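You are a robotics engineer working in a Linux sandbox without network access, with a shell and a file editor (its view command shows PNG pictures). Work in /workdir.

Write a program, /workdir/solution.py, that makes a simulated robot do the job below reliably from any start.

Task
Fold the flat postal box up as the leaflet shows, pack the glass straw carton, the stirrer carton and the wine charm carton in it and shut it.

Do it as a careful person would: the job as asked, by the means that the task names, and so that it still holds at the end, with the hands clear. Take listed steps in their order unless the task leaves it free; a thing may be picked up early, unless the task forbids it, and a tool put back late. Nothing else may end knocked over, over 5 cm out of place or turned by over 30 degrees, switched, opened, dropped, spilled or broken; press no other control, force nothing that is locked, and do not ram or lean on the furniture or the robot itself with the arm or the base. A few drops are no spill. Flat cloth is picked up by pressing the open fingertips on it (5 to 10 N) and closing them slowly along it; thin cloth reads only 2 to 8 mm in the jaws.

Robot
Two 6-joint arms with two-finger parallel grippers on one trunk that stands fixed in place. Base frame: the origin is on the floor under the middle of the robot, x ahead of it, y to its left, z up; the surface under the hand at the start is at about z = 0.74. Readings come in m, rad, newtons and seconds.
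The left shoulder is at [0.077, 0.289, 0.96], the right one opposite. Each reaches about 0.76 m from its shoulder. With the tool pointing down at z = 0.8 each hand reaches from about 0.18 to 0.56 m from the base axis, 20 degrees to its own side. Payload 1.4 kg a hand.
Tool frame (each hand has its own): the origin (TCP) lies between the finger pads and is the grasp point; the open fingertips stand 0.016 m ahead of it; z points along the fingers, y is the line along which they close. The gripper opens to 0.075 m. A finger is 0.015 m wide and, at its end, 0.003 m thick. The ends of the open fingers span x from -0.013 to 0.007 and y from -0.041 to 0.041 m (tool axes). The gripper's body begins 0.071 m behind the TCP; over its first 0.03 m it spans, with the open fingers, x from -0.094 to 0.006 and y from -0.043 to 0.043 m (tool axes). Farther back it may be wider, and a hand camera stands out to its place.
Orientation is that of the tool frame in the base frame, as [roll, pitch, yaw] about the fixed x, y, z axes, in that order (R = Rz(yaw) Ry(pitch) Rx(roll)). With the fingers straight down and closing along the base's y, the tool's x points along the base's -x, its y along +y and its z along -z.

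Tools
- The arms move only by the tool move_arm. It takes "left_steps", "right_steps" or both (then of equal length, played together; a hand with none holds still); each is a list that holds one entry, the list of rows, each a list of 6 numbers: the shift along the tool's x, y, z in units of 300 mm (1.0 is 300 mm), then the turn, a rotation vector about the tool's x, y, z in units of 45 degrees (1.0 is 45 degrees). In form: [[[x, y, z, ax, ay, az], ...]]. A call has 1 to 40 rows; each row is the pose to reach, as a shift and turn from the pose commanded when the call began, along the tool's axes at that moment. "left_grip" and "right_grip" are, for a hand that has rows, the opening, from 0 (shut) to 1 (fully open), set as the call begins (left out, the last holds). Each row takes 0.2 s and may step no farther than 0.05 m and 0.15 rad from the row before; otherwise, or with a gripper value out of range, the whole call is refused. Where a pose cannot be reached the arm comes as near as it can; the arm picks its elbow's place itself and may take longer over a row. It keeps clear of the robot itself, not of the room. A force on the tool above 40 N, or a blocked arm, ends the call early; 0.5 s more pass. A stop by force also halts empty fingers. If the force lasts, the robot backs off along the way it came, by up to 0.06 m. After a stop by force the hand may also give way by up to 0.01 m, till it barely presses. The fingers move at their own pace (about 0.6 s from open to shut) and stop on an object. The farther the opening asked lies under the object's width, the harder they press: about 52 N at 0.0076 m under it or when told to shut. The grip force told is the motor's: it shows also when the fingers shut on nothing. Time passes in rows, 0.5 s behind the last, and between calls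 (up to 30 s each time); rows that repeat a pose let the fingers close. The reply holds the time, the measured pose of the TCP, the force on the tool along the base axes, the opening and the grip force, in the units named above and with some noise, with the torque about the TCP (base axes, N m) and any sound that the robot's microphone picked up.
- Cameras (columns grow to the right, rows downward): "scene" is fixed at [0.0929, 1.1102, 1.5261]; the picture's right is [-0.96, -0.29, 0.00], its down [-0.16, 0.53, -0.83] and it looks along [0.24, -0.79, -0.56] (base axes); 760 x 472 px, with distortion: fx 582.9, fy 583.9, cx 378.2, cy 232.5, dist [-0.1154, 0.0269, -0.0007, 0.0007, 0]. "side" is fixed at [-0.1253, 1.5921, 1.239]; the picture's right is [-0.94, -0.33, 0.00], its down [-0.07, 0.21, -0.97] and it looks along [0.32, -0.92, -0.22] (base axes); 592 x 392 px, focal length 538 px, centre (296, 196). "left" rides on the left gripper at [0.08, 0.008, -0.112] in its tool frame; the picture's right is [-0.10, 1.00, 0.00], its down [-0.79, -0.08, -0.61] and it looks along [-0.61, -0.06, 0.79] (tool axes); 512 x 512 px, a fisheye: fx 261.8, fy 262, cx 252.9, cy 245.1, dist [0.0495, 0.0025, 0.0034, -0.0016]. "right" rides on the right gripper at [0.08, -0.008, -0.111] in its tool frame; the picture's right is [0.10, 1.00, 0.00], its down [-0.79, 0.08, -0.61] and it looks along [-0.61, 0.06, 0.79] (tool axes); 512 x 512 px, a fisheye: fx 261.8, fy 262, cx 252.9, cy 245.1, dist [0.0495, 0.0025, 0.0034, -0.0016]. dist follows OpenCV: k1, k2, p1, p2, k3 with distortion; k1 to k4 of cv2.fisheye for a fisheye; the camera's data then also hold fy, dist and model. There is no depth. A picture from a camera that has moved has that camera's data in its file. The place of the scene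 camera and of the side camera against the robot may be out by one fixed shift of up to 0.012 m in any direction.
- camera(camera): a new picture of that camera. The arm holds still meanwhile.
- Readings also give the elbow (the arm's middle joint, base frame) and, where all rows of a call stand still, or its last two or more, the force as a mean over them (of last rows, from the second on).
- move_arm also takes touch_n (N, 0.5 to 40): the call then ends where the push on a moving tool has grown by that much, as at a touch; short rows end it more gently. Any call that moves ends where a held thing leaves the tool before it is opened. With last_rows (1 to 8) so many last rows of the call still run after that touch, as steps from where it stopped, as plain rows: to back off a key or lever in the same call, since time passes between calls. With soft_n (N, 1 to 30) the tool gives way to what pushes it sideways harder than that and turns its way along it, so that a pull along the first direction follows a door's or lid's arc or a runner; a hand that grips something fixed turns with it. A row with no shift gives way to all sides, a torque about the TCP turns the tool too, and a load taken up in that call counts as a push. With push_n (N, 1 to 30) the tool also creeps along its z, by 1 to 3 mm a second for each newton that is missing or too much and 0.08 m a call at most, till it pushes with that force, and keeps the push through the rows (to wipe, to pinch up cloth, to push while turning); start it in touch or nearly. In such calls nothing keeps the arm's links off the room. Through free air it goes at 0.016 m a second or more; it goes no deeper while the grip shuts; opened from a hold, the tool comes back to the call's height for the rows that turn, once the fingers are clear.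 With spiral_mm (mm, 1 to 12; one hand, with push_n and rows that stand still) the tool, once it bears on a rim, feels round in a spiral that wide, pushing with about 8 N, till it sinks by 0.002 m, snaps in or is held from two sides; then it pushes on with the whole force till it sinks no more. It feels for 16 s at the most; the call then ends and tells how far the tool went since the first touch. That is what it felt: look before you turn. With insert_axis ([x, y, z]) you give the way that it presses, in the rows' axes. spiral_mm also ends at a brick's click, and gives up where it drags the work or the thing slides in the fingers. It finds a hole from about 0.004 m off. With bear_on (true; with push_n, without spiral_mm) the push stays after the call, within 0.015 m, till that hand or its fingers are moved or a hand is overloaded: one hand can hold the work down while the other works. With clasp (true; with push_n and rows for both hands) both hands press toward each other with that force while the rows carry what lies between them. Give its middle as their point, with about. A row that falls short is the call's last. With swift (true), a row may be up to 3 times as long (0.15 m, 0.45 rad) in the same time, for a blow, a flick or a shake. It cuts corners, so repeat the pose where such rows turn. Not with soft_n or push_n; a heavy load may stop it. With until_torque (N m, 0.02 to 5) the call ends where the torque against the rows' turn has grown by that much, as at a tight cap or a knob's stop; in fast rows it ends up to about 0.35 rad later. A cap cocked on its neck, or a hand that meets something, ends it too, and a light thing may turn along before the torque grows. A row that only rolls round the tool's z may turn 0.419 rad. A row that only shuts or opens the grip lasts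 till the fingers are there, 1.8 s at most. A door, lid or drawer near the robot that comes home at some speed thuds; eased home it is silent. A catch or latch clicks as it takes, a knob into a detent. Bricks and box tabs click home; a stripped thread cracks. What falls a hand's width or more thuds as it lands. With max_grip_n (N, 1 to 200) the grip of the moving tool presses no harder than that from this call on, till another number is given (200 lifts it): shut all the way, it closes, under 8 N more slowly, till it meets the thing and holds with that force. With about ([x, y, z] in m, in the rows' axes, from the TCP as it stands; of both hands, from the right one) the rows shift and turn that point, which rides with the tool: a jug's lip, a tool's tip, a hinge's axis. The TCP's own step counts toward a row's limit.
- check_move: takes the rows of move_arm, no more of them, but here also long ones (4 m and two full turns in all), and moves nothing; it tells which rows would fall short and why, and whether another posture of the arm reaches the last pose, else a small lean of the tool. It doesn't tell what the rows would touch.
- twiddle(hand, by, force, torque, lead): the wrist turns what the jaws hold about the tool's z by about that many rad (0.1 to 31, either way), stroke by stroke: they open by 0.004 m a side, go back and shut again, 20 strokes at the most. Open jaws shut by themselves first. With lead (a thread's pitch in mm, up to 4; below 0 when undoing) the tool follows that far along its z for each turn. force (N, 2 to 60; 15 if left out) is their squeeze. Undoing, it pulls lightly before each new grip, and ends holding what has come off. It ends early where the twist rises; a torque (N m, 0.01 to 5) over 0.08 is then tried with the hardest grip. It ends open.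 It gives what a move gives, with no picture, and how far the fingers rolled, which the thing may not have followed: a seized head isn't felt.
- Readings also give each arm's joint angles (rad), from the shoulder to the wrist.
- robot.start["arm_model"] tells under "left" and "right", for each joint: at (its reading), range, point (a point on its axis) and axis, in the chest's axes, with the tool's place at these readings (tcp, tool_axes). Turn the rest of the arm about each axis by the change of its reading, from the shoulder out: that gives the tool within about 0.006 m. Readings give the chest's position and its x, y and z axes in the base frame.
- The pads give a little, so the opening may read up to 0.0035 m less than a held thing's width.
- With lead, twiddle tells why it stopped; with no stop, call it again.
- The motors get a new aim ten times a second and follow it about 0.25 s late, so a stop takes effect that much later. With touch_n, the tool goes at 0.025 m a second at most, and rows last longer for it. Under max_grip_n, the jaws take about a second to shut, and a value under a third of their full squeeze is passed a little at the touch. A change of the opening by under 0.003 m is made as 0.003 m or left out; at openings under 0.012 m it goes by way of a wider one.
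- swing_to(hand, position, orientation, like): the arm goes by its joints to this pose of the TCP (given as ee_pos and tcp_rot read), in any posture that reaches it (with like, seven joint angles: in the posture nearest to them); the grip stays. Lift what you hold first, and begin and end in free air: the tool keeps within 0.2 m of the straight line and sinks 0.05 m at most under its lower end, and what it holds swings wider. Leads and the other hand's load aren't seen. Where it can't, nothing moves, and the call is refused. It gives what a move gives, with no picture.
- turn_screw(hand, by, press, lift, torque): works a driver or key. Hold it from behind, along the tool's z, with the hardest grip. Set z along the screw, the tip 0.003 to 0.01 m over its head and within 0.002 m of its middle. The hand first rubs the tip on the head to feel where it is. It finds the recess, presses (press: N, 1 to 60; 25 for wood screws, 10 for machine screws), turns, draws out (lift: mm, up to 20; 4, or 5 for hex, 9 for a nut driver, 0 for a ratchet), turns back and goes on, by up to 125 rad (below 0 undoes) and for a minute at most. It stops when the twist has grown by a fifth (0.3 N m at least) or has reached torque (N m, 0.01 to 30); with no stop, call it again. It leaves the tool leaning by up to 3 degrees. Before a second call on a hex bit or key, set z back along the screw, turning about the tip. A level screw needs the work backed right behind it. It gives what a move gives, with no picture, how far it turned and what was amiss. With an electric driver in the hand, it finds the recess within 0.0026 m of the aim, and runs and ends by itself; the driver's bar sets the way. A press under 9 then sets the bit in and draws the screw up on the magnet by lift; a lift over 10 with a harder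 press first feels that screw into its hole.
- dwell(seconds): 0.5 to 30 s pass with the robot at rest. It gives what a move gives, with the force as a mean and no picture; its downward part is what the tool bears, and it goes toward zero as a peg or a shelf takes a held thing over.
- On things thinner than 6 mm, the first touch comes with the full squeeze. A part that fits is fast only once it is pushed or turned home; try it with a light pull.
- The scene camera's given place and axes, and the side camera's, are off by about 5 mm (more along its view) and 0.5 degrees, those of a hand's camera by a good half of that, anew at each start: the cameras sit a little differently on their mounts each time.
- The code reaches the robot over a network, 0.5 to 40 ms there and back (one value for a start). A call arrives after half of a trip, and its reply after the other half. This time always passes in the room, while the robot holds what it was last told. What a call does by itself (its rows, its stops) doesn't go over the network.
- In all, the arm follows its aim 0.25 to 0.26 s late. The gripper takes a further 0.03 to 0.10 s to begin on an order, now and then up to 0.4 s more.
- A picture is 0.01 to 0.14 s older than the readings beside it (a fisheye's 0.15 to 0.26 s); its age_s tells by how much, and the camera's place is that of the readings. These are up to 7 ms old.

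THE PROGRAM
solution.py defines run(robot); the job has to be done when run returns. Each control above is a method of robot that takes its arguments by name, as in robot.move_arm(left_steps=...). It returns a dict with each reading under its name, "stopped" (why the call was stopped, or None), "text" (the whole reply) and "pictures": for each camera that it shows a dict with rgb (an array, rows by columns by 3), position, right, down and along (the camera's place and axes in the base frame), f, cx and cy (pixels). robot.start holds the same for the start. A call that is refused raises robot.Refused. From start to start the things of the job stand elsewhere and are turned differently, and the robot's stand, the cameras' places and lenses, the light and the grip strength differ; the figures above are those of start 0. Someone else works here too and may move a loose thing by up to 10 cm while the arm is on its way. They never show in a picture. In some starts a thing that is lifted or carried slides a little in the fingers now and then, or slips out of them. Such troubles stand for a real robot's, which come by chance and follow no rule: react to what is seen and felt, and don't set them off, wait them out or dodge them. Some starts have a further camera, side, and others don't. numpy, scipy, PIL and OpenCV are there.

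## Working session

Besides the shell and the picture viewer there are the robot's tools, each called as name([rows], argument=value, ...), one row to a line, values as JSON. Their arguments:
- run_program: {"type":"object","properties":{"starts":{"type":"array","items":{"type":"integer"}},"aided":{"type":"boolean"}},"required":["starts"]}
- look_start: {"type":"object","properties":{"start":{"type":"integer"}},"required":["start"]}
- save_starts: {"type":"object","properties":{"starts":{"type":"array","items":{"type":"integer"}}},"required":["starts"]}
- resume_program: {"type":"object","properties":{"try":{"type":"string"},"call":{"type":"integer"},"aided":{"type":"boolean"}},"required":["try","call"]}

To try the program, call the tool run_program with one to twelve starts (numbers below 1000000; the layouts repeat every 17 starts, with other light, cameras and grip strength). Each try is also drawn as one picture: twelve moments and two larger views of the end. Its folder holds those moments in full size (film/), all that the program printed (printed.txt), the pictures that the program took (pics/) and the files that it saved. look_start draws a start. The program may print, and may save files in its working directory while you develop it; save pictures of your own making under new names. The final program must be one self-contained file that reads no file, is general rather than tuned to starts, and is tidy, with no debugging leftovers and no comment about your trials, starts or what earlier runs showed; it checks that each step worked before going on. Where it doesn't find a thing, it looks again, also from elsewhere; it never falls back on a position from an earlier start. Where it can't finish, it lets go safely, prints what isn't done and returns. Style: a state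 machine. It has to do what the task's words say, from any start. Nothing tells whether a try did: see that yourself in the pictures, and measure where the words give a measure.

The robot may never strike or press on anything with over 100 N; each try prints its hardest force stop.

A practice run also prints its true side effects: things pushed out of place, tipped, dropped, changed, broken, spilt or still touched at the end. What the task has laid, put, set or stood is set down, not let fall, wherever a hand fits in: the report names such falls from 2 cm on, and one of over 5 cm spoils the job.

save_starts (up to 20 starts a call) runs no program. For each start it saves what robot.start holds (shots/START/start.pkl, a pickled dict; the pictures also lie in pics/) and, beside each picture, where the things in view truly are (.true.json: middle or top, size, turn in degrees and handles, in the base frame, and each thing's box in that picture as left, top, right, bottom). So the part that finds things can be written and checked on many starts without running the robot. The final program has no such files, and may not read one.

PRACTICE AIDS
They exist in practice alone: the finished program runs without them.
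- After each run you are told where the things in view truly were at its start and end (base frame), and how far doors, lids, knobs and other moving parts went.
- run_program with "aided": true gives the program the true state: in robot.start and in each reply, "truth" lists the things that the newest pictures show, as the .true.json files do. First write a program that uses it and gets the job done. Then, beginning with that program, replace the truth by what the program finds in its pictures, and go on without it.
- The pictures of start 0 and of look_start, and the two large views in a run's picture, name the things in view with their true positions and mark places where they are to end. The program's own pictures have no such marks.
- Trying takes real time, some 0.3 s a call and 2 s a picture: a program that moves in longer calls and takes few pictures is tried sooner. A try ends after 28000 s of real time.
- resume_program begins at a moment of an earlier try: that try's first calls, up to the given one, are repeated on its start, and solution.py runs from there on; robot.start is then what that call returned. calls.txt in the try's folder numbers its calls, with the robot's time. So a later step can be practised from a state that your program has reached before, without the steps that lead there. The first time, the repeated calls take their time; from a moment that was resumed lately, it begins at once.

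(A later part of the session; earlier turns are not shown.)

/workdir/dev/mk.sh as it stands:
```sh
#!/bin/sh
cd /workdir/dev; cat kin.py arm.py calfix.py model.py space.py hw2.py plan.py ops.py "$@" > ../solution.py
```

resume_program(try="086_start0", call=495, aided=true)

```text
start 0: the program ran to its end; ended at 1700 s after 474 calls; force stops 0; side effects: none; picture: runs/091_start0/film.png
truly, at the start (base frame, m): flat postal box middle [0.393, 0.166, 0.741], turned -92.0 degrees; glass straw carton middle [0.25, -0.158, 0.753], turned 71.0 degrees; flat postal box inside top [0.395, 0.166, 0.743], turned -92.0 degrees; stirrer carton middle [0.319, -0.185, 0.753], turned 68.0 degrees; wine charm carton middle [0.387, -0.213, 0.754], turned 65.0 degrees; white order tray middle [0.319, -0.185, 0.746], turned 68.0 degrees; flat postal box front wall middle [0.29, 0.169, 0.741], turned to -0.0 degrees (shut 90.0, open 0.0); flat postal box wall top middle [0.26, 0.17, 0.741], turned to -0.0 degrees (shut 90.0, open 0.0); flat postal box right front ear middle [0.287, 0.041, 0.741], turned to -0.0 degrees (shut 90.0, open 0.0); flat postal box inner wall middle [0.231, 0.171, 0.741], turned to 0.0 degrees (shut 90.0, open 0.0); flat postal box right side middle [0.39, 0.038, 0.741], turned to 0.0 degrees (shut 90.0, open 0.0); flat postal box left front ear middle [0.295, 0.297, 0.741], turned to -0.0 degrees (shut 90.0, open 0.0); flat postal box back wall middle [0.497, 0.162, 0.741], turned to -0.0 degrees (shut 90.0, open 0.0); flat postal box left side middle [0.397, 0.294, 0.741], turned to 0.0 degrees (shut 90.0, open 0.0); flat postal box right back ear middle [0.492, 0.035, 0.741], turned to 0.0 degrees (shut 90.0, open 0.0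); flat postal box left back ear middle [0.5, 0.29, 0.741], turned to 0.0 degrees (shut 90.0, open 0.0)
truly, at the end (base frame, m): flat postal box middle [0.382, 0.147, 0.741], turned -8.0 degrees; glass straw carton middle [0.382, 0.153, 0.752], turned 82.0 degrees; flat postal box inside top [0.382, 0.149, 0.743], turned -8.0 degrees; stirrer carton middle [0.431, 0.142, 0.752], turned 82.0 degrees; wine charm carton middle [0.327, 0.157, 0.753], turned 82.0 degrees; white order tray middle [0.319, -0.185, 0.746], turned 68.0 degrees; flat postal box left back ear middle [0.321, 0.228, 0.768], turned to 92.2 degrees (shut 90.0, open 0.0); flat postal box back wall middle [0.393, 0.224, 0.768], turned to 87.9 degrees (shut 90.0, open 0.0); flat postal box lid middle [0.383, 0.154, 0.793], turned to 93.0 degrees (shut 90.0, open 0.0); flat postal box right back ear middle [0.463, 0.208, 0.767], turned to 92.9 degrees (shut 90.0, open 0.0); flat postal box left lid wing middle [0.29, 0.164, 0.773], turned to 100.6 degrees (shut 90.0, open 0.0); flat postal box left side middle [0.282, 0.161, 0.768], turned to 89.8 degrees (shut 90.0, open 0.0); flat postal box right lid wing middle [0.476, 0.138, 0.773], turned to 99.2 degrees (shut 90.0, open 0.0); flat postal box wall top middle [0.372, 0.074, 0.795], turned to 85.9 degrees (shut 90.0, open 0.0); flat postal box right side middle [0.482, 0.133, 0.768], turned to 91.2 degrees (shut 90.0, open 0.0); flat postal box front wall middle [0.371, 0.071, 0.768], turned to 89.5 degrees (shut 90.0, open 0.0)
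truly, parts that move: flat postal box front wall turns from 90 (shut) to 0 (open) degrees: -0 at the start, -0 to 90.6 on the way, 89.5 at the end; flat postal box wall top turns from 90 (shut) to 0 (open) degrees: -0 at the start, -0 to 98.7 on the way, 85.9 at the end; flat postal box right front ear turns from 90 (shut) to 0 (open) degrees: -0 at the start, -0 to 94.5 on the way, 89.6 at the end; flat postal box inner wall turns from 90 (shut) to 0 (open) degrees: 0 at the start, 0 to 108.7 on the way, 93.3 at the end; flat postal box right side turns from 90 (shut) to 0 (open) degrees: 0 at the start, 0 to 91.8 on the way, 91.2 at the end; flat postal box left front ear turns from 90 (shut) to 0 (open) degrees: -0 at the start, -0 to 94.8 on the way, 89.6 at the end; flat postal box back wall turns from 90 (shut) to 0 (open) degrees: -0 at the start, -1.1 to 90.6 on the way, 87.9 at the end; flat postal box left side turns from 90 (shut) to 0 (open) degrees: 0 at the start, 0 to 90.8 on the way, 89.8 at the end
```

```bash
cd /workdir; cat runs/091_start0/log.txt
```

```text
[495] t=898 cpu=0 rolling the front wall
  plan 1.69 right z[ 0.4 -0.3 -0.9] share 1.0 hold [ 0.05 -0.  ] 1.0 at [ 0.389  0.146 93.242]
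   [535] stopped: stopped in row 2 (right hand): the held thing left the tool; the commanded pose is now the measured one
  -> front^91 top^99 inner^109 ear_lf^95 ear_rf^94 | true front=90 top=77 ear_rf=90 inner=102 ear_lf=90 | seen ear_lf=90 ear_rf=90 front=90 top=77 inner=102
[555] t=976 cpu=2 seating the front wall
  plan 1.98 left z[ 0.1  0.  -1. ] share 1.0  at [ 0.388  0.152 93.062]
   [561] heard: click, click
  -> top^86 inner^102 | true top=86 inner=94 | seen top=86 inner=94
[569] t=1006 cpu=3 lifting wing_l
  plan 2.00 left z[-0. -0. -1.] share 1.0  at [ 0.388  0.152 93.062]
   [574] left hand out of reach: row 13 (row 13: the arm would meet the robot's body; short by 0.01 m and 0.035 rad)
  -> wing_l^15 | true wing_l=3 | seen wing_l=3
[592] t=1047 cpu=3 lifting wing_l
  plan 2.00 left z[ 0. -0. -1.] share 1.0  at [ 0.394  0.151 92.26 ]
  -> wing_l^38 | true wing_l=17 | seen wing_l=17
[615] t=1089 cpu=4 lifting wing_l
  plan 2.00 left z[ 0. -0. -1.] share 1.0  at [ 0.392  0.151 92.568]
  -> wing_l^45 | true wing_l=21 | seen wing_l=21
[638] t=1128 cpu=4 folding wing_l
[638] t=1128 cpu=6 sliding the box
  slid toward [  0.545   0.135 160.   ] now [  0.544   0.137 159.909]
  plan 1.90 right z[ 0.  -0.5 -0.8] share 1.0 hold [0.16 0.  ] 1.0 at [  0.544   0.137 159.909]
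  -> wing_l^170 | true wing_l=101 | seen wing_l=101
[691] t=1217 cpu=8 lifting wing_r
  plan 2.00 left z[-0.  0. -1.] share 1.0  at [  0.544   0.137 159.844]
  -> wing_r^27 | true wing_r=10 | seen wing_r=10
[714] t=1258 cpu=9 lifting wing_r
  plan 2.00 left z[-0.  0. -1.] share 1.0  at [  0.544   0.136 160.437]
  -> wing_r^41 | true wing_r=19 | seen wing_r=19
[737] t=1300 cpu=9 folding wing_r
  plan 1.77 left z[ 0.   0.5 -0.8] share 1.0 hold [0.25 0.05] 1.0 at [  0.544   0.136 160.736]
  -> wing_r^168 | true wing_r=100 | seen wing_r=100
[774] t=1353 cpu=11 raising the back wall
[774] t=1353 cpu=12 sliding the box
  slid toward [ 0.41  0.17 82.  ] now [ 0.409  0.172 82.607]
  plan 0.95 left z[-0.4 -0.2 -0.9] share 1.0 hold [-0.03  0.05] 1.0 at [ 0.409  0.172 82.607]
  -> back^78 lid^6 | true back=33 lid=-1 | seen back=33 lid=0
[823] t=1445 cpu=13 bending flap
  plan 0.85 left z[-0.4 -0.3 -0.8] share 1.0 hold [-0.07  0.  ] 1.0 at [ 0.41   0.171 82.074]
  -> flap^136 | true flap=80 | seen flap=80
[843] t=1488 cpu=14 packing the glass straw carton
  plan 1.15 right z[ 0.6  0.  -0.8] share 1.0  at [ 0.41   0.172 81.896]
[864] t=1529 cpu=15 packing the stirrer carton
[864] t=1529 cpu=15 sliding the box
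  slid toward [ 0.385  0.145 82.   ] now [ 0.384  0.147 82.406]
  plan 1.49 right z[ 0.6 -0.  -0.8] share 1.0  at [ 0.384  0.147 82.406]
[902] t=1596 cpu=16 packing the wine charm carton
  plan 1.25 right z[ 0.4  0.  -0.9] share 1.0  at [ 0.384  0.147 82.406]
[924] t=1631 cpu=17 shutting the lid
  plan 1.46 left z[-0.6 -0.3 -0.7] share 1.0 hold [-0.07 -0.  ] 1.0 at [ 0.383  0.147 82.253]
  -> back^91 lid^94 flap^107 | true back=88 lid=93 flap=87 | seen back=88 lid=93 flap=87
end [969] t=1700 cpu=18 front=90 top=86 ear_rf=90 inner=93 side_r=91 ear_lf=90 back=88 side_l=90 ear_rb=93 ear_lb=92 wing_l=101 lid=93 wing_r=99 flap=87
```

```bash
cd /workdir/src; wc -l *.py mk.sh; cat mk.sh; cat x.py; cat a_geometry.py
```

```text
  106 a_geometry.py
   78 aid.py
  238 b_arm.py
  101 c_box.py
   26 d_room.py
   61 e2_eyes.py
  220 e_motion.py
  224 f_planner.py
  413 g_steps.py
  360 h_job.py
   13 off.py
   10 rec.py
   21 stub.py
   16 t0.py
   20 t1.py
   11 t2.py
    9 t3.py
   16 t4.py
   19 truth.py
    1 x.py
    5 mk.sh
 1968 total
#!/bin/sh
# mk.sh [extra dev files]
cd /workdir/src
cat a_geometry.py b_arm.py c_box.py d_room.py ${SIGHT:-d_sight.py} e_motion.py f_planner.py g_steps.py e2_eyes.py h_job.py "$@" > ../solution.py
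python3 -m py_compile ../solution.py
RESUME=('086_start0',495)
"""Fold a flat postal box, pack three cartons in it and shut it.

The parts, in their order: geometry, the arms, the model of the box, sight, motion,
the planner, the steps that it chooses among, and the state machine that does the job.
Lengths are in metres and forces in newtons; joints are in radians, other angles in degrees.
"""
import re
from collections import Counter, defaultdict, namedtuple
from functools import lru_cache, partial
from itertools import product

import cv2
import numpy as np
from scipy import ndimage
from scipy.spatial.distance import cdist
from scipy.spatial.transform import Rotation

# ======================================================================== geometry

X, Y, UP = np.eye(3)
NOTHING = np.zeros(3)
TABLE = 0.74


class Trouble(Exception):
    """A step cannot go on as it was planned."""


def norm(vectors):
    return np.sqrt(np.square(vectors).sum(-1))


def unit(vectors):
    return vectors / norm(vectors)[..., None]


def cross(a, b):
    a, b = np.asarray(a), np.asarray(b)
    return a[..., [1, 2, 0]] * b[..., [2, 0, 1]] - a[..., [2, 0, 1]] * b[..., [1, 2, 0]]


def rotation(vector):
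    return cv2.Rodrigues(np.array(vector, float))[0]


def rotation_vector(axes):
    return cv2.Rodrigues(np.array(axes))[0].ravel()


def about(axis, degrees):
    return rotation(axis * np.radians(degrees))


def spin(axis, radians):
    """Rotations about the coordinate axis with that number, for an array of angles."""
    i, j = (axis + 1) % 3, (axis + 2) % 3
    axes = np.zeros(np.shape(radians) + (3, 3))
    axes[..., axis, axis] = 1
    axes[..., i, i] = axes[..., j, j] = np.cos(radians)
    axes[..., j, i] = np.sin(radians)
    axes[..., i, j] = -axes[..., j, i]
    return axes


def pose(point, axes=np.eye(3)):
    matrix = np.zeros(np.shape(point)[:-1] + (4, 4))
    matrix[..., :3, :3], matrix[..., :3, 3], matrix[..., 3, 3] = axes, point, 1
    return matrix


def nudge(change):
    """The pose that is given as a shift and a rotation vector."""
    return pose(change[:3], rotation(change[3:]))


def inverse(matrix):
    return np.linalg.inv(matrix)


def apply(matrix, points):
    """Carry one point or a list of points by a pose, or by each of an array of poses."""
    points = np.asarray(points, float)
    origin = matrix[..., :3, 3] if points.ndim == 1 else matrix[..., None, :3, 3]
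    return points @ matrix[..., :3, :3].swapaxes(-1, -2) + origin


def frame(z, x):
    z = unit(z)
    x = unit(x - z * (x @ z))
    return np.column_stack([x, cross(z, x), z])


def on_table(place):
    """The pose of what lies on the table at (x, y, heading)."""
    place = np.asarray(place, float)
    return pose(place * [1, 1, 0] + UP * TABLE, spin(2, np.radians(place[..., 2])))


def azimuth(direction):
    return np.degrees(np.arctan2(direction[1], direction[0]))


def wrap(degrees):
    return (degrees + 180) % 360 - 180
```

```bash
cd /workdir/src; cat b_arm.py c_box.py d_room.py
```

```text
# ======================================================================== the arms

SIDE = {'left': 1, 'right': -1}
OTHER = {'left': 'right', 'right': 'left'}
SHOULDER = {hand: np.array([0.06, 0.3 * side, 0.96]) for hand, side in SIDE.items()}
LIMITS = np.array([[-2.58, -1.535, 0.035, -1.535, 0.035, -2.059],
                   [3.01, 2.059, 3.054, 1.535, 3.106, 2.059]])
UPPER_ARM, FOREARM, WRIST = 0.264, np.array([0.245, 0, 0.06]), 0.074
FLANGE, TOOL = about(Y, 90), np.array([0.044, 0, 0.1663])
TIP = np.array([0, 0, 0.015])
WIDE = 0.075
DOWN = frame(-UP, -X)

STIFFNESS = np.array([80, 80, 80, 11, 10.5, 10])            # N m per rad that the command is ahead
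DRAG = np.array([4.5, 12.5, 9, 8, 8.5, 6]) * 1e-3           # rad by which friction keeps a joint behind
FLEX = np.array([1.5, 0.7, 0.7, 4.3, 2.8, 3]) * 1e-3        # rad per N m that the readings do not show
PLAY = np.array([3.3, 0.6, 0, 0.2, 1.1, 0.4]) * 1e-3        # rad of backlash
MASSES = np.array([1.3, 0.9, 0.45, 0.35, 0.65])

# An arm's faults: the zeros of its joints, then shift and turn of its shoulder and of its camera's mount.
USUAL_FAULTS = np.r_[np.zeros(8), -0.002, -0.002, -0.015, np.zeros(7)]
FAULT_SPREAD = np.r_[8, 14, 10, 33, 26, 30, 9, 3, 3, 4, 5, 2, 3, 2, 3, 5, 5, 5] * 1e-3

Links = namedtuple('Links', 'shoulder elbow wrist centre wrist_axes tool')


def limit_margin(joints):
    return np.minimum(joints - LIMITS[0], LIMITS[1] - joints).min(-1)


def solve_arm(hand, tool):
    """The joints for tool poses, and how far these are from a limit (below 0: out of reach)."""
    side, axes = SIDE[hand], tool[..., :3, :3]
    centre = tool[..., :3, 3] - axes @ TOOL - SHOULDER[hand]
    swing = np.arctan2(centre[..., 1], centre[..., 0])
    local = spin(2, -swing) @ axes @ FLANGE.T
    pitch = (np.arctan2(-local[..., 2, 0], local[..., 0, 0]) + np.pi / 2) % (2 * np.pi) - np.pi / 2
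    yaw = np.arcsin(np.clip(local[..., 1, 0], -1, 1))
    roll = np.arctan2(-local[..., 1, 2], local[..., 1, 1])
    out = norm(centre[..., :2]) - 0.02 - WRIST * np.cos(pitch)
    up = centre[..., 2] + WRIST * np.sin(pitch)
    span, forearm = np.hypot(out, up), norm(FOREARM)
    bend = np.arccos(np.clip((span ** 2 - UPPER_ARM ** 2 - forearm ** 2) / (2 * UPPER_ARM * forearm), -1, 1))
    lift = np.arctan2(out, up) - np.arctan2(forearm * np.sin(bend), UPPER_ARM + forearm * np.cos(bend))
    elbow = bend + np.arctan2(FOREARM[2], FOREARM[0])
    joints = np.stack([-side * swing, lift, elbow, pitch - lift - elbow + np.pi / 2,
                       np.pi / 2 + side * yaw, -side * roll], -1)
    return joints, np.minimum(limit_margin(joints), (UPPER_ARM + forearm - 0.009 - span) * 10)


def links_at(hand, joints):
    side = SIDE[hand]
    swing, lift, elbow, pitch, yaw, roll = np.moveaxis(joints, -1, 0)
    base = spin(2, -side * swing)
    forearm = base @ spin(1, lift + elbow - np.pi / 2)
    wrist_axes = forearm @ spin(1, pitch)
    axes = wrist_axes @ spin(2, side * (yaw - np.pi / 2)) @ spin(0, -side * roll) @ FLANGE
    shoulder = SHOULDER[hand] + base[..., 0] * 0.02
    elbow = shoulder + (base @ spin(1, lift))[..., 2] * UPPER_ARM
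    wrist = elbow + forearm @ FOREARM
    centre = wrist + wrist_axes[..., 0] * WRIST
    return Links(shoulder, elbow, wrist, centre, wrist_axes, pose(centre + axes @ TOOL, axes))


def joint_lines(hand, links):
    """The axes of the six joints, and a point on each."""
    side, level = SIDE[hand], links.wrist_axes[..., 1]
    axes = -side * UP, level, level, level, side * links.wrist_axes[..., 2], -side * links.tool[..., :3, 2]
    points = SHOULDER[hand], links.shoulder, links.elbow, links.wrist, links.centre, links.centre
    return np.stack(np.broadcast_arrays(*axes), -2), np.stack(np.broadcast_arrays(*points), -2)


def jacobian(hand, joints):
    """One row for each joint: the shift and the turn that it gives the tool."""
    links = links_at(hand, joints)
    axes, points = joint_lines(hand, links)
    return np.concatenate([cross(axes, links.tool[..., None, :3, 3] - points), axes], -1)


def weight_torques(hand, joints):
    links = links_at(hand, joints)
    axes, points = joint_lines(hand, links)
    middles = np.vstack([(points[1:4] + points[2:5]) / 2, links.centre + links.tool[:3, 2] * 0.02,
                         apply(links.tool, [-0.038, 0, -0.09])])
    levers = np.array([MASSES[j:] @ (middles[j:] - points[j + 1]) for j in range(5)])
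    return np.r_[0, (cross(levers, -9.81 * UP) * axes[1:]).sum(1)]


def shoulder_fault(hand, faults):
    turn = rotation(faults[9:12])
    return pose(SHOULDER[hand] + faults[6:9] - turn @ SHOULDER[hand], turn)


def true_tool(hand, faults, joints):
    return shoulder_fault(hand, faults) @ links_at(hand, joints + faults[:6]).tool


def _gripper_balls():
    """Rows of x, y, z, radius, and the side to which the ball goes as the jaws open."""
    balls = []
    for z, thickness, belly, count in ((0.013, 0.003, -0.005, 2), (0, 0.005, -0.016, 2), (-0.018, 0.009, -0.031, 3),
                                       (-0.038, 0.016, -0.048, 4), (-0.056, 0.024, -0.05, 3)):
        radius = thickness / 2
        balls += [(x, side * radius, z, radius, side)
                  for x in np.linspace(belly + radius, 0.007 - radius, count) for side in (1, -1)]
    balls += [(x, y, -0.085, 0.019, 0) for x in (-0.078, -0.044, -0.01) for y in (-0.028, 0, 0.028)]
    balls += [(-0.044, 0, -0.12, 0.033, 0), (-0.044, 0, -0.16, 0.036, 0), (0.01, 0, -0.122, 0.012, 0),
              (0.04, 0, -0.122, 0.012, 0), (0.085, 0, -0.118, 0.024, 0)]
    return np.array(balls)


# For keeping clear, an arm is a set of balls: first the fingers, then the rest of the gripper, then the links.
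GRIPPER = _gripper_balls()
FINGERS = np.count_nonzero(GRIPPER[:, 4])
RADII = np.r_[GRIPPER[:, 3], 0.035, 0.036, 0.04, [0.036] * 5, [0.045] * 4]
BULK = np.r_[0:FINGERS:3, FINGERS:len(RADII)]


def gripper_balls(tool, opening):
    return apply(tool, GRIPPER[:, :3] + np.multiply.outer(opening / 2, GRIPPER[:, 4:] * Y))


def arm_balls(hand, joints, opening):
    shoulder, elbow, wrist, centre, wrist_axes, tool = links_at(hand, joints)
    knee = elbow + 0.03 * unit(elbow - (shoulder + wrist) / 2)
    balls = [centre + wrist_axes[..., 2] * 0.05, (wrist + centre) / 2 + wrist_axes[..., 2] * 0.03, wrist]
    balls += [wrist + (knee - wrist) * share for share in np.linspace(0.15, 0.95, 5)]
    balls += [elbow + (shoulder - elbow) * share for share in np.linspace(0, 0.6, 4)]
    return np.concatenate([gripper_balls(tool, opening), np.stack(balls, -2)], -2)


def apart(arms, others):
    """The gap between each arm of `arms` (..., balls, 3) and the nearest of all the `others`."""
    balls, others = arms[..., BULK, :], others[..., BULK, :].reshape(-1, 3)
    gaps = cdist(balls.reshape(-1, 3), others) - np.resize(RADII[BULK], len(others))
    return (gaps.min(1).reshape(balls.shape[:-1]) - RADII[BULK]).min(-1)


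class Way:
    """The tool's point `at` stands at `point`, with the tool's `axes`, and pushes with `force` and `torque`."""

    def __init__(self, point, axes, force=NOTHING, at=TIP, torque=NOTHING):
        self.point, self.axes, self.force, self.at, self.torque = np.array(point, float), axes, force, at, torque

    @property
    def tool(self):
        return pose(self.point - self.axes @ self.at, self.axes)

    @property
    def wrench(self):
        return np.concatenate([self.force, cross(self.axes @ self.at, self.force) + self.torque])

    def within(self, matrix):
        axes = matrix[:3, :3]
        return Way(apply(matrix, self.point), axes @ self.axes, axes @ self.force, self.at, axes @ self.torque)

    def shifted(self, shift=NOTHING):
        """This way, shifted and without its push."""
        return Way(self.point + shift, self.axes, at=self.at)

    def pushing(self, force):
        return Way(self.point, self.axes, force, self.at)

    def adjusted(self, shift, force=NOTHING):
        return Way(self.point + shift, self.axes, self.force + force, self.at, self.torque)

    def withdrawn(self, distance):
        return self.shifted(-self.axes[:, 2] * distance)

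    def toward(self, goal, share):
        point = apply(self.tool, goal.at)
        torque = self.torque + cross(self.point - point, self.force)
        axes = rotation(rotation_vector(goal.axes @ self.axes.T) * share) @ self.axes
        return Way(point + (goal.point - point) * share, axes, self.force + (goal.force - self.force) * share,
                   goal.at, torque + (goal.torque - torque) * share)

    def steps_to(self, goal, step, turn):
        """Ways up to the goal, of which none is far from the last or pushes much harder."""
        ramp = 1 if norm(self.force) < 1.5 and norm(goal.force) < 4.5 else 2.5
        count = max(1, norm(goal.point - apply(self.tool, goal.at)) / step, norm(goal.force - self.force) / ramp,
                    norm(goal.tool[:3, 3] - self.tool[:3, 3]) / 0.03,
                    norm(rotation_vector(goal.axes @ self.axes.T)) / turn)
        count = int(np.ceil(count - 1e-6))
        return [self.toward(goal, (k + 1) / count) for k in range(count)]


def way_of(tool):
    return Way(apply(tool, TIP), tool[:3, :3])


class Arm:
    """Where an arm truly is, and what has to be commanded to bring it somewhere."""

    def __init__(self, hand, reply):
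        self.hand, self.faults = hand, USUAL_FAULTS.copy()
        self.sense, self.grip = np.zeros(6), WIDE
        self.read(reply)
        self.forget_aim()

    def read(self, reply):
        axes = Rotation.from_euler('xyz', reply[self.hand + '_tcp_rot']).as_matrix()
        self.reading = pose(reply[self.hand + '_ee_pos'], axes)
        self.joints = solve_arm(self.hand, self.reading)[0]
        self.opening = reply[self.hand + '_opening']

    def forget_aim(self):
        """Take the readings for the command, as the robot does after a stop."""
        self.command, self.aimed, self.torques, self.adrift = self.reading, self.joints, np.zeros(6), True
        self.way = way_of(self.tool)

    @property
    def bent_joints(self):
        return self.joints + FLEX * (weight_torques(self.hand, self.joints) - self.torques) - PLAY * self.sense

    @property
    def tool(self):
        return true_tool(self.hand, self.faults, self.bent_joints)

    @property
    def point(self):
        """Where the point of the tool that is being steered has got to."""
        return apply(self.tool, self.way.at)

    @property
    def balls(self):
        """The arm as it stands and as it is commanded: the robot keeps the other arm clear of both."""
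        return arm_balls(self.hand, solve_arm(self.hand, np.array([self.way.tool, self.command]))[0], self.opening)

    def aim(self, way, sense=None):
        """The pose to command for a way; it makes up for the arm's faults, friction and give."""
        joints = solve_arm(self.hand, inverse(shoulder_fault(self.hand, self.faults)) @ way.tool)[0] - self.faults[:6]
        self.torques = jacobian(self.hand, joints) @ way.wrench
        joints = joints - FLEX * (weight_torques(self.hand, joints) - self.torques)
        self.sense = np.clip(self.sense + ((joints - self.aimed) / 0.002 if sense is None else sense), -1, 1)
        self.aimed, self.way = joints, way
        return links_at(self.hand, joints + (DRAG + PLAY) * self.sense + self.torques / STIFFNESS).tool


# ======================================================================== the box
# The box's frame lies under the middle of its floor: x points to the lid, y to the left side, z up.
# A panel is given as it lies in the flat blank; its angle counts from there, toward the inside.
# The floor's own angle tips the whole box over its front crease.

CARD = 0.003
Panel = namedtuple('Panel', 'parent crease axis outline')
Hinge = namedtuple('Hinge', 'point outward normal axis')


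def _panels():
    def mirrored(points):
        return [(x, -y) for x, y in points][::-1]

    def whole(half):
        return half + mirrored(half)

    side = [(-0.0732, 0.1015), (0.0732, 0.1015), (0.0732, 0.1548), (-0.0732, 0.1548)]
    back_ear = [(0.0732, 0.1035), (0.132, 0.1035), (0.132, 0.1425), (0.112, 0.1535), (0.0732, 0.1535)]
    front_ear = [(-x, y) for x, y in back_ear][::-1]
    wing = [(0.134, 0.097), (0.266, 0.097), (0.249, 0.142), (0.187, 0.142), (0.171, 0.135), (0.156, 0.125),
            (0.143, 0.112)]
    inner = [(-0.1363, 0.0985), (-0.188, 0.0975), (-0.188, 0.074), (-0.191, 0.072), (-0.191, 0.042), (-0.188, 0.04)]
    table = {
        'floor': (None, (-0.0766, 0), -Y, whole([(0.0766, 0.1015), (-0.0766, 0.1015)])),
        'side_l': ('floor', (0, 0.1015), X, side),
        'side_r': ('floor', (0, -0.1015), -X, mirrored(side)),
        'ear_lf': ('side_l', (-0.0732, 0), Y, front_ear),
        'ear_rf': ('side_r', (-0.0732, 0), Y, mirrored(front_ear)),
        'ear_lb': ('side_l', (0.0732, 0), -Y, back_ear),
        'ear_rb': ('side_r', (0.0732, 0), -Y, mirrored(back_ear)),
        'front': ('floor', (-0.0766, 0), Y, whole([(-0.0766, 0.1025), (-0.1296, 0.1025)])),
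        'top': ('front', (-0.1296, 0), Y, whole([(-0.1296, 0.0985), (-0.1363, 0.0985)])),
        'inner': ('top', (-0.1363, 0), Y, whole(inner)),
        'back': ('floor', (0.0766, 0), -Y, whole([(0.1297, 0.1015), (0.0766, 0.1015)])),
        'lid': ('back', (0.1297, 0), -Y, whole([(0.273, 0.097), (0.1297, 0.097)])),
        'wing_l': ('lid', (0, 0.097), X, wing),
        'wing_r': ('lid', (0, -0.097), -X, mirrored(wing)),
        'flap': ('lid', (0.273, 0), -Y, whole([(0.318, 0.078), (0.273, 0.09)])),
    }
    return {name: Panel(parent, np.array([*crease, CARD / 2]), axis, np.array(outline))
            for name, (parent, crease, axis, outline) in table.items()}


PANELS = _panels()
NUMBER = {name: number for number, name in enumerate(PANELS)}
HINGES = list(PANELS)[1:]
SIDES, WINGS = ('side_l', 'side_r'), ('wing_l', 'wing_r')
EARS = ('ear_lf', 'ear_rf', 'ear_lb', 'ear_rb')
FRONT_WALL = ('front', 'top', 'inner')
PANEL_LOW = np.array([[*panel.outline.min(0), 0] for panel in PANELS.values()])
PANEL_HIGH = np.array([[*panel.outline.max(0), CARD] for panel in PANELS.values()])


def panel_poses(angles):
    """For each panel, the pose that carries it from the flat blank to its place in the box's frame."""
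    return _panel_poses(tuple(angles.get(name, 0) for name in PANELS))


@lru_cache(4000)
def _panel_poses(angles):
    poses = []
    for panel, angle in zip(PANELS.values(), angles):
        turn, parent = about(panel.axis, angle), poses[NUMBER[panel.parent]] if panel.parent else np.eye(4)
        poses.append(parent @ pose(panel.crease - turn @ panel.crease, turn))
    return np.array(poses)


def panel_pose(name, angles):
    return panel_poses(angles)[NUMBER[name]]


def hinge(name, angles):
    """A point of a panel's crease, the way from there to its free edge, its inner normal and its axis."""
    matrix, panel = panel_pose(name, angles), PANELS[name]
    axis, normal = matrix[:3, :3] @ panel.axis, matrix[:3, 2]
    return Hinge(apply(matrix, panel.crease), cross(normal, axis), normal, axis)


def with_children(name):
    return [name] + [member for child in HINGES if PANELS[child].parent == name for member in with_children(child)]


def panel_gaps(points, poses):
    """How far points (..., n, 3) are from each of the panels at poses (..., panels, 4, 4): (..., panels, n)."""
    local = (points[..., None, :, :] - poses[..., None, :3, 3]) @ poses[..., :3, :3]
    beyond = np.maximum(PANEL_LOW[:, None] - local, local - PANEL_HIGH[:, None])
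    return norm(np.maximum(beyond, 0)) + np.minimum(beyond.max(-1), 0)


def outline_points(angles):
    """Points round all the panels, in the box's frame."""
    points = []
    for panel, matrix in zip(PANELS.values(), panel_poses(angles)):
        for a, b in zip(panel.outline, np.roll(panel.outline, -1, 0)):
            line = np.linspace(a, b, int(norm(b - a) / 0.04) + 1, endpoint=False)
            points.append(apply(matrix, np.c_[line, np.zeros(len(line))]))
    points = np.vstack(points)
    return points[np.unique(np.round(points / 0.012), axis=0, return_index=True)[1]]


# ======================================================================== what stands round the box

class Room:
    """How far each place over the table is from the robot's body and from the things on the table."""

    CORNER, CELL, SHAPE = np.array([-0.1, -0.8, TABLE]), 0.01, (110, 170, 32)

    def __init__(self, taken, edge):
        """`taken` marks the cells that things fill; `edge` is the table's near edge, as x = edge[0] * y + edge[1]."""
        cells = self.cells()
        body = (cells[..., 0] < 0.165) & (np.abs(cells[..., 1]) < 0.515) & (np.abs(cells[..., 2] - 0.862) < 0.048)
        self.distances = (ndimage.distance_transform_edt(~(taken | body)) - 0.5) * self.CELL
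        self.edge = edge

    @classmethod
    def cells(cls):
        return cls.CORNER + (np.moveaxis(np.indices(cls.SHAPE), 0, -1) + 0.5) * cls.CELL

    def gaps(self, points):
        index = np.clip(((points - self.CORNER) / self.CELL).astype(int), 0, np.array(self.SHAPE) - 1)
        return self.distances[index[..., 0], index[..., 1], index[..., 2]]

    def behind_edge(self, points):
        return points[..., 0] - np.polyval(self.edge, points[..., 1])
```

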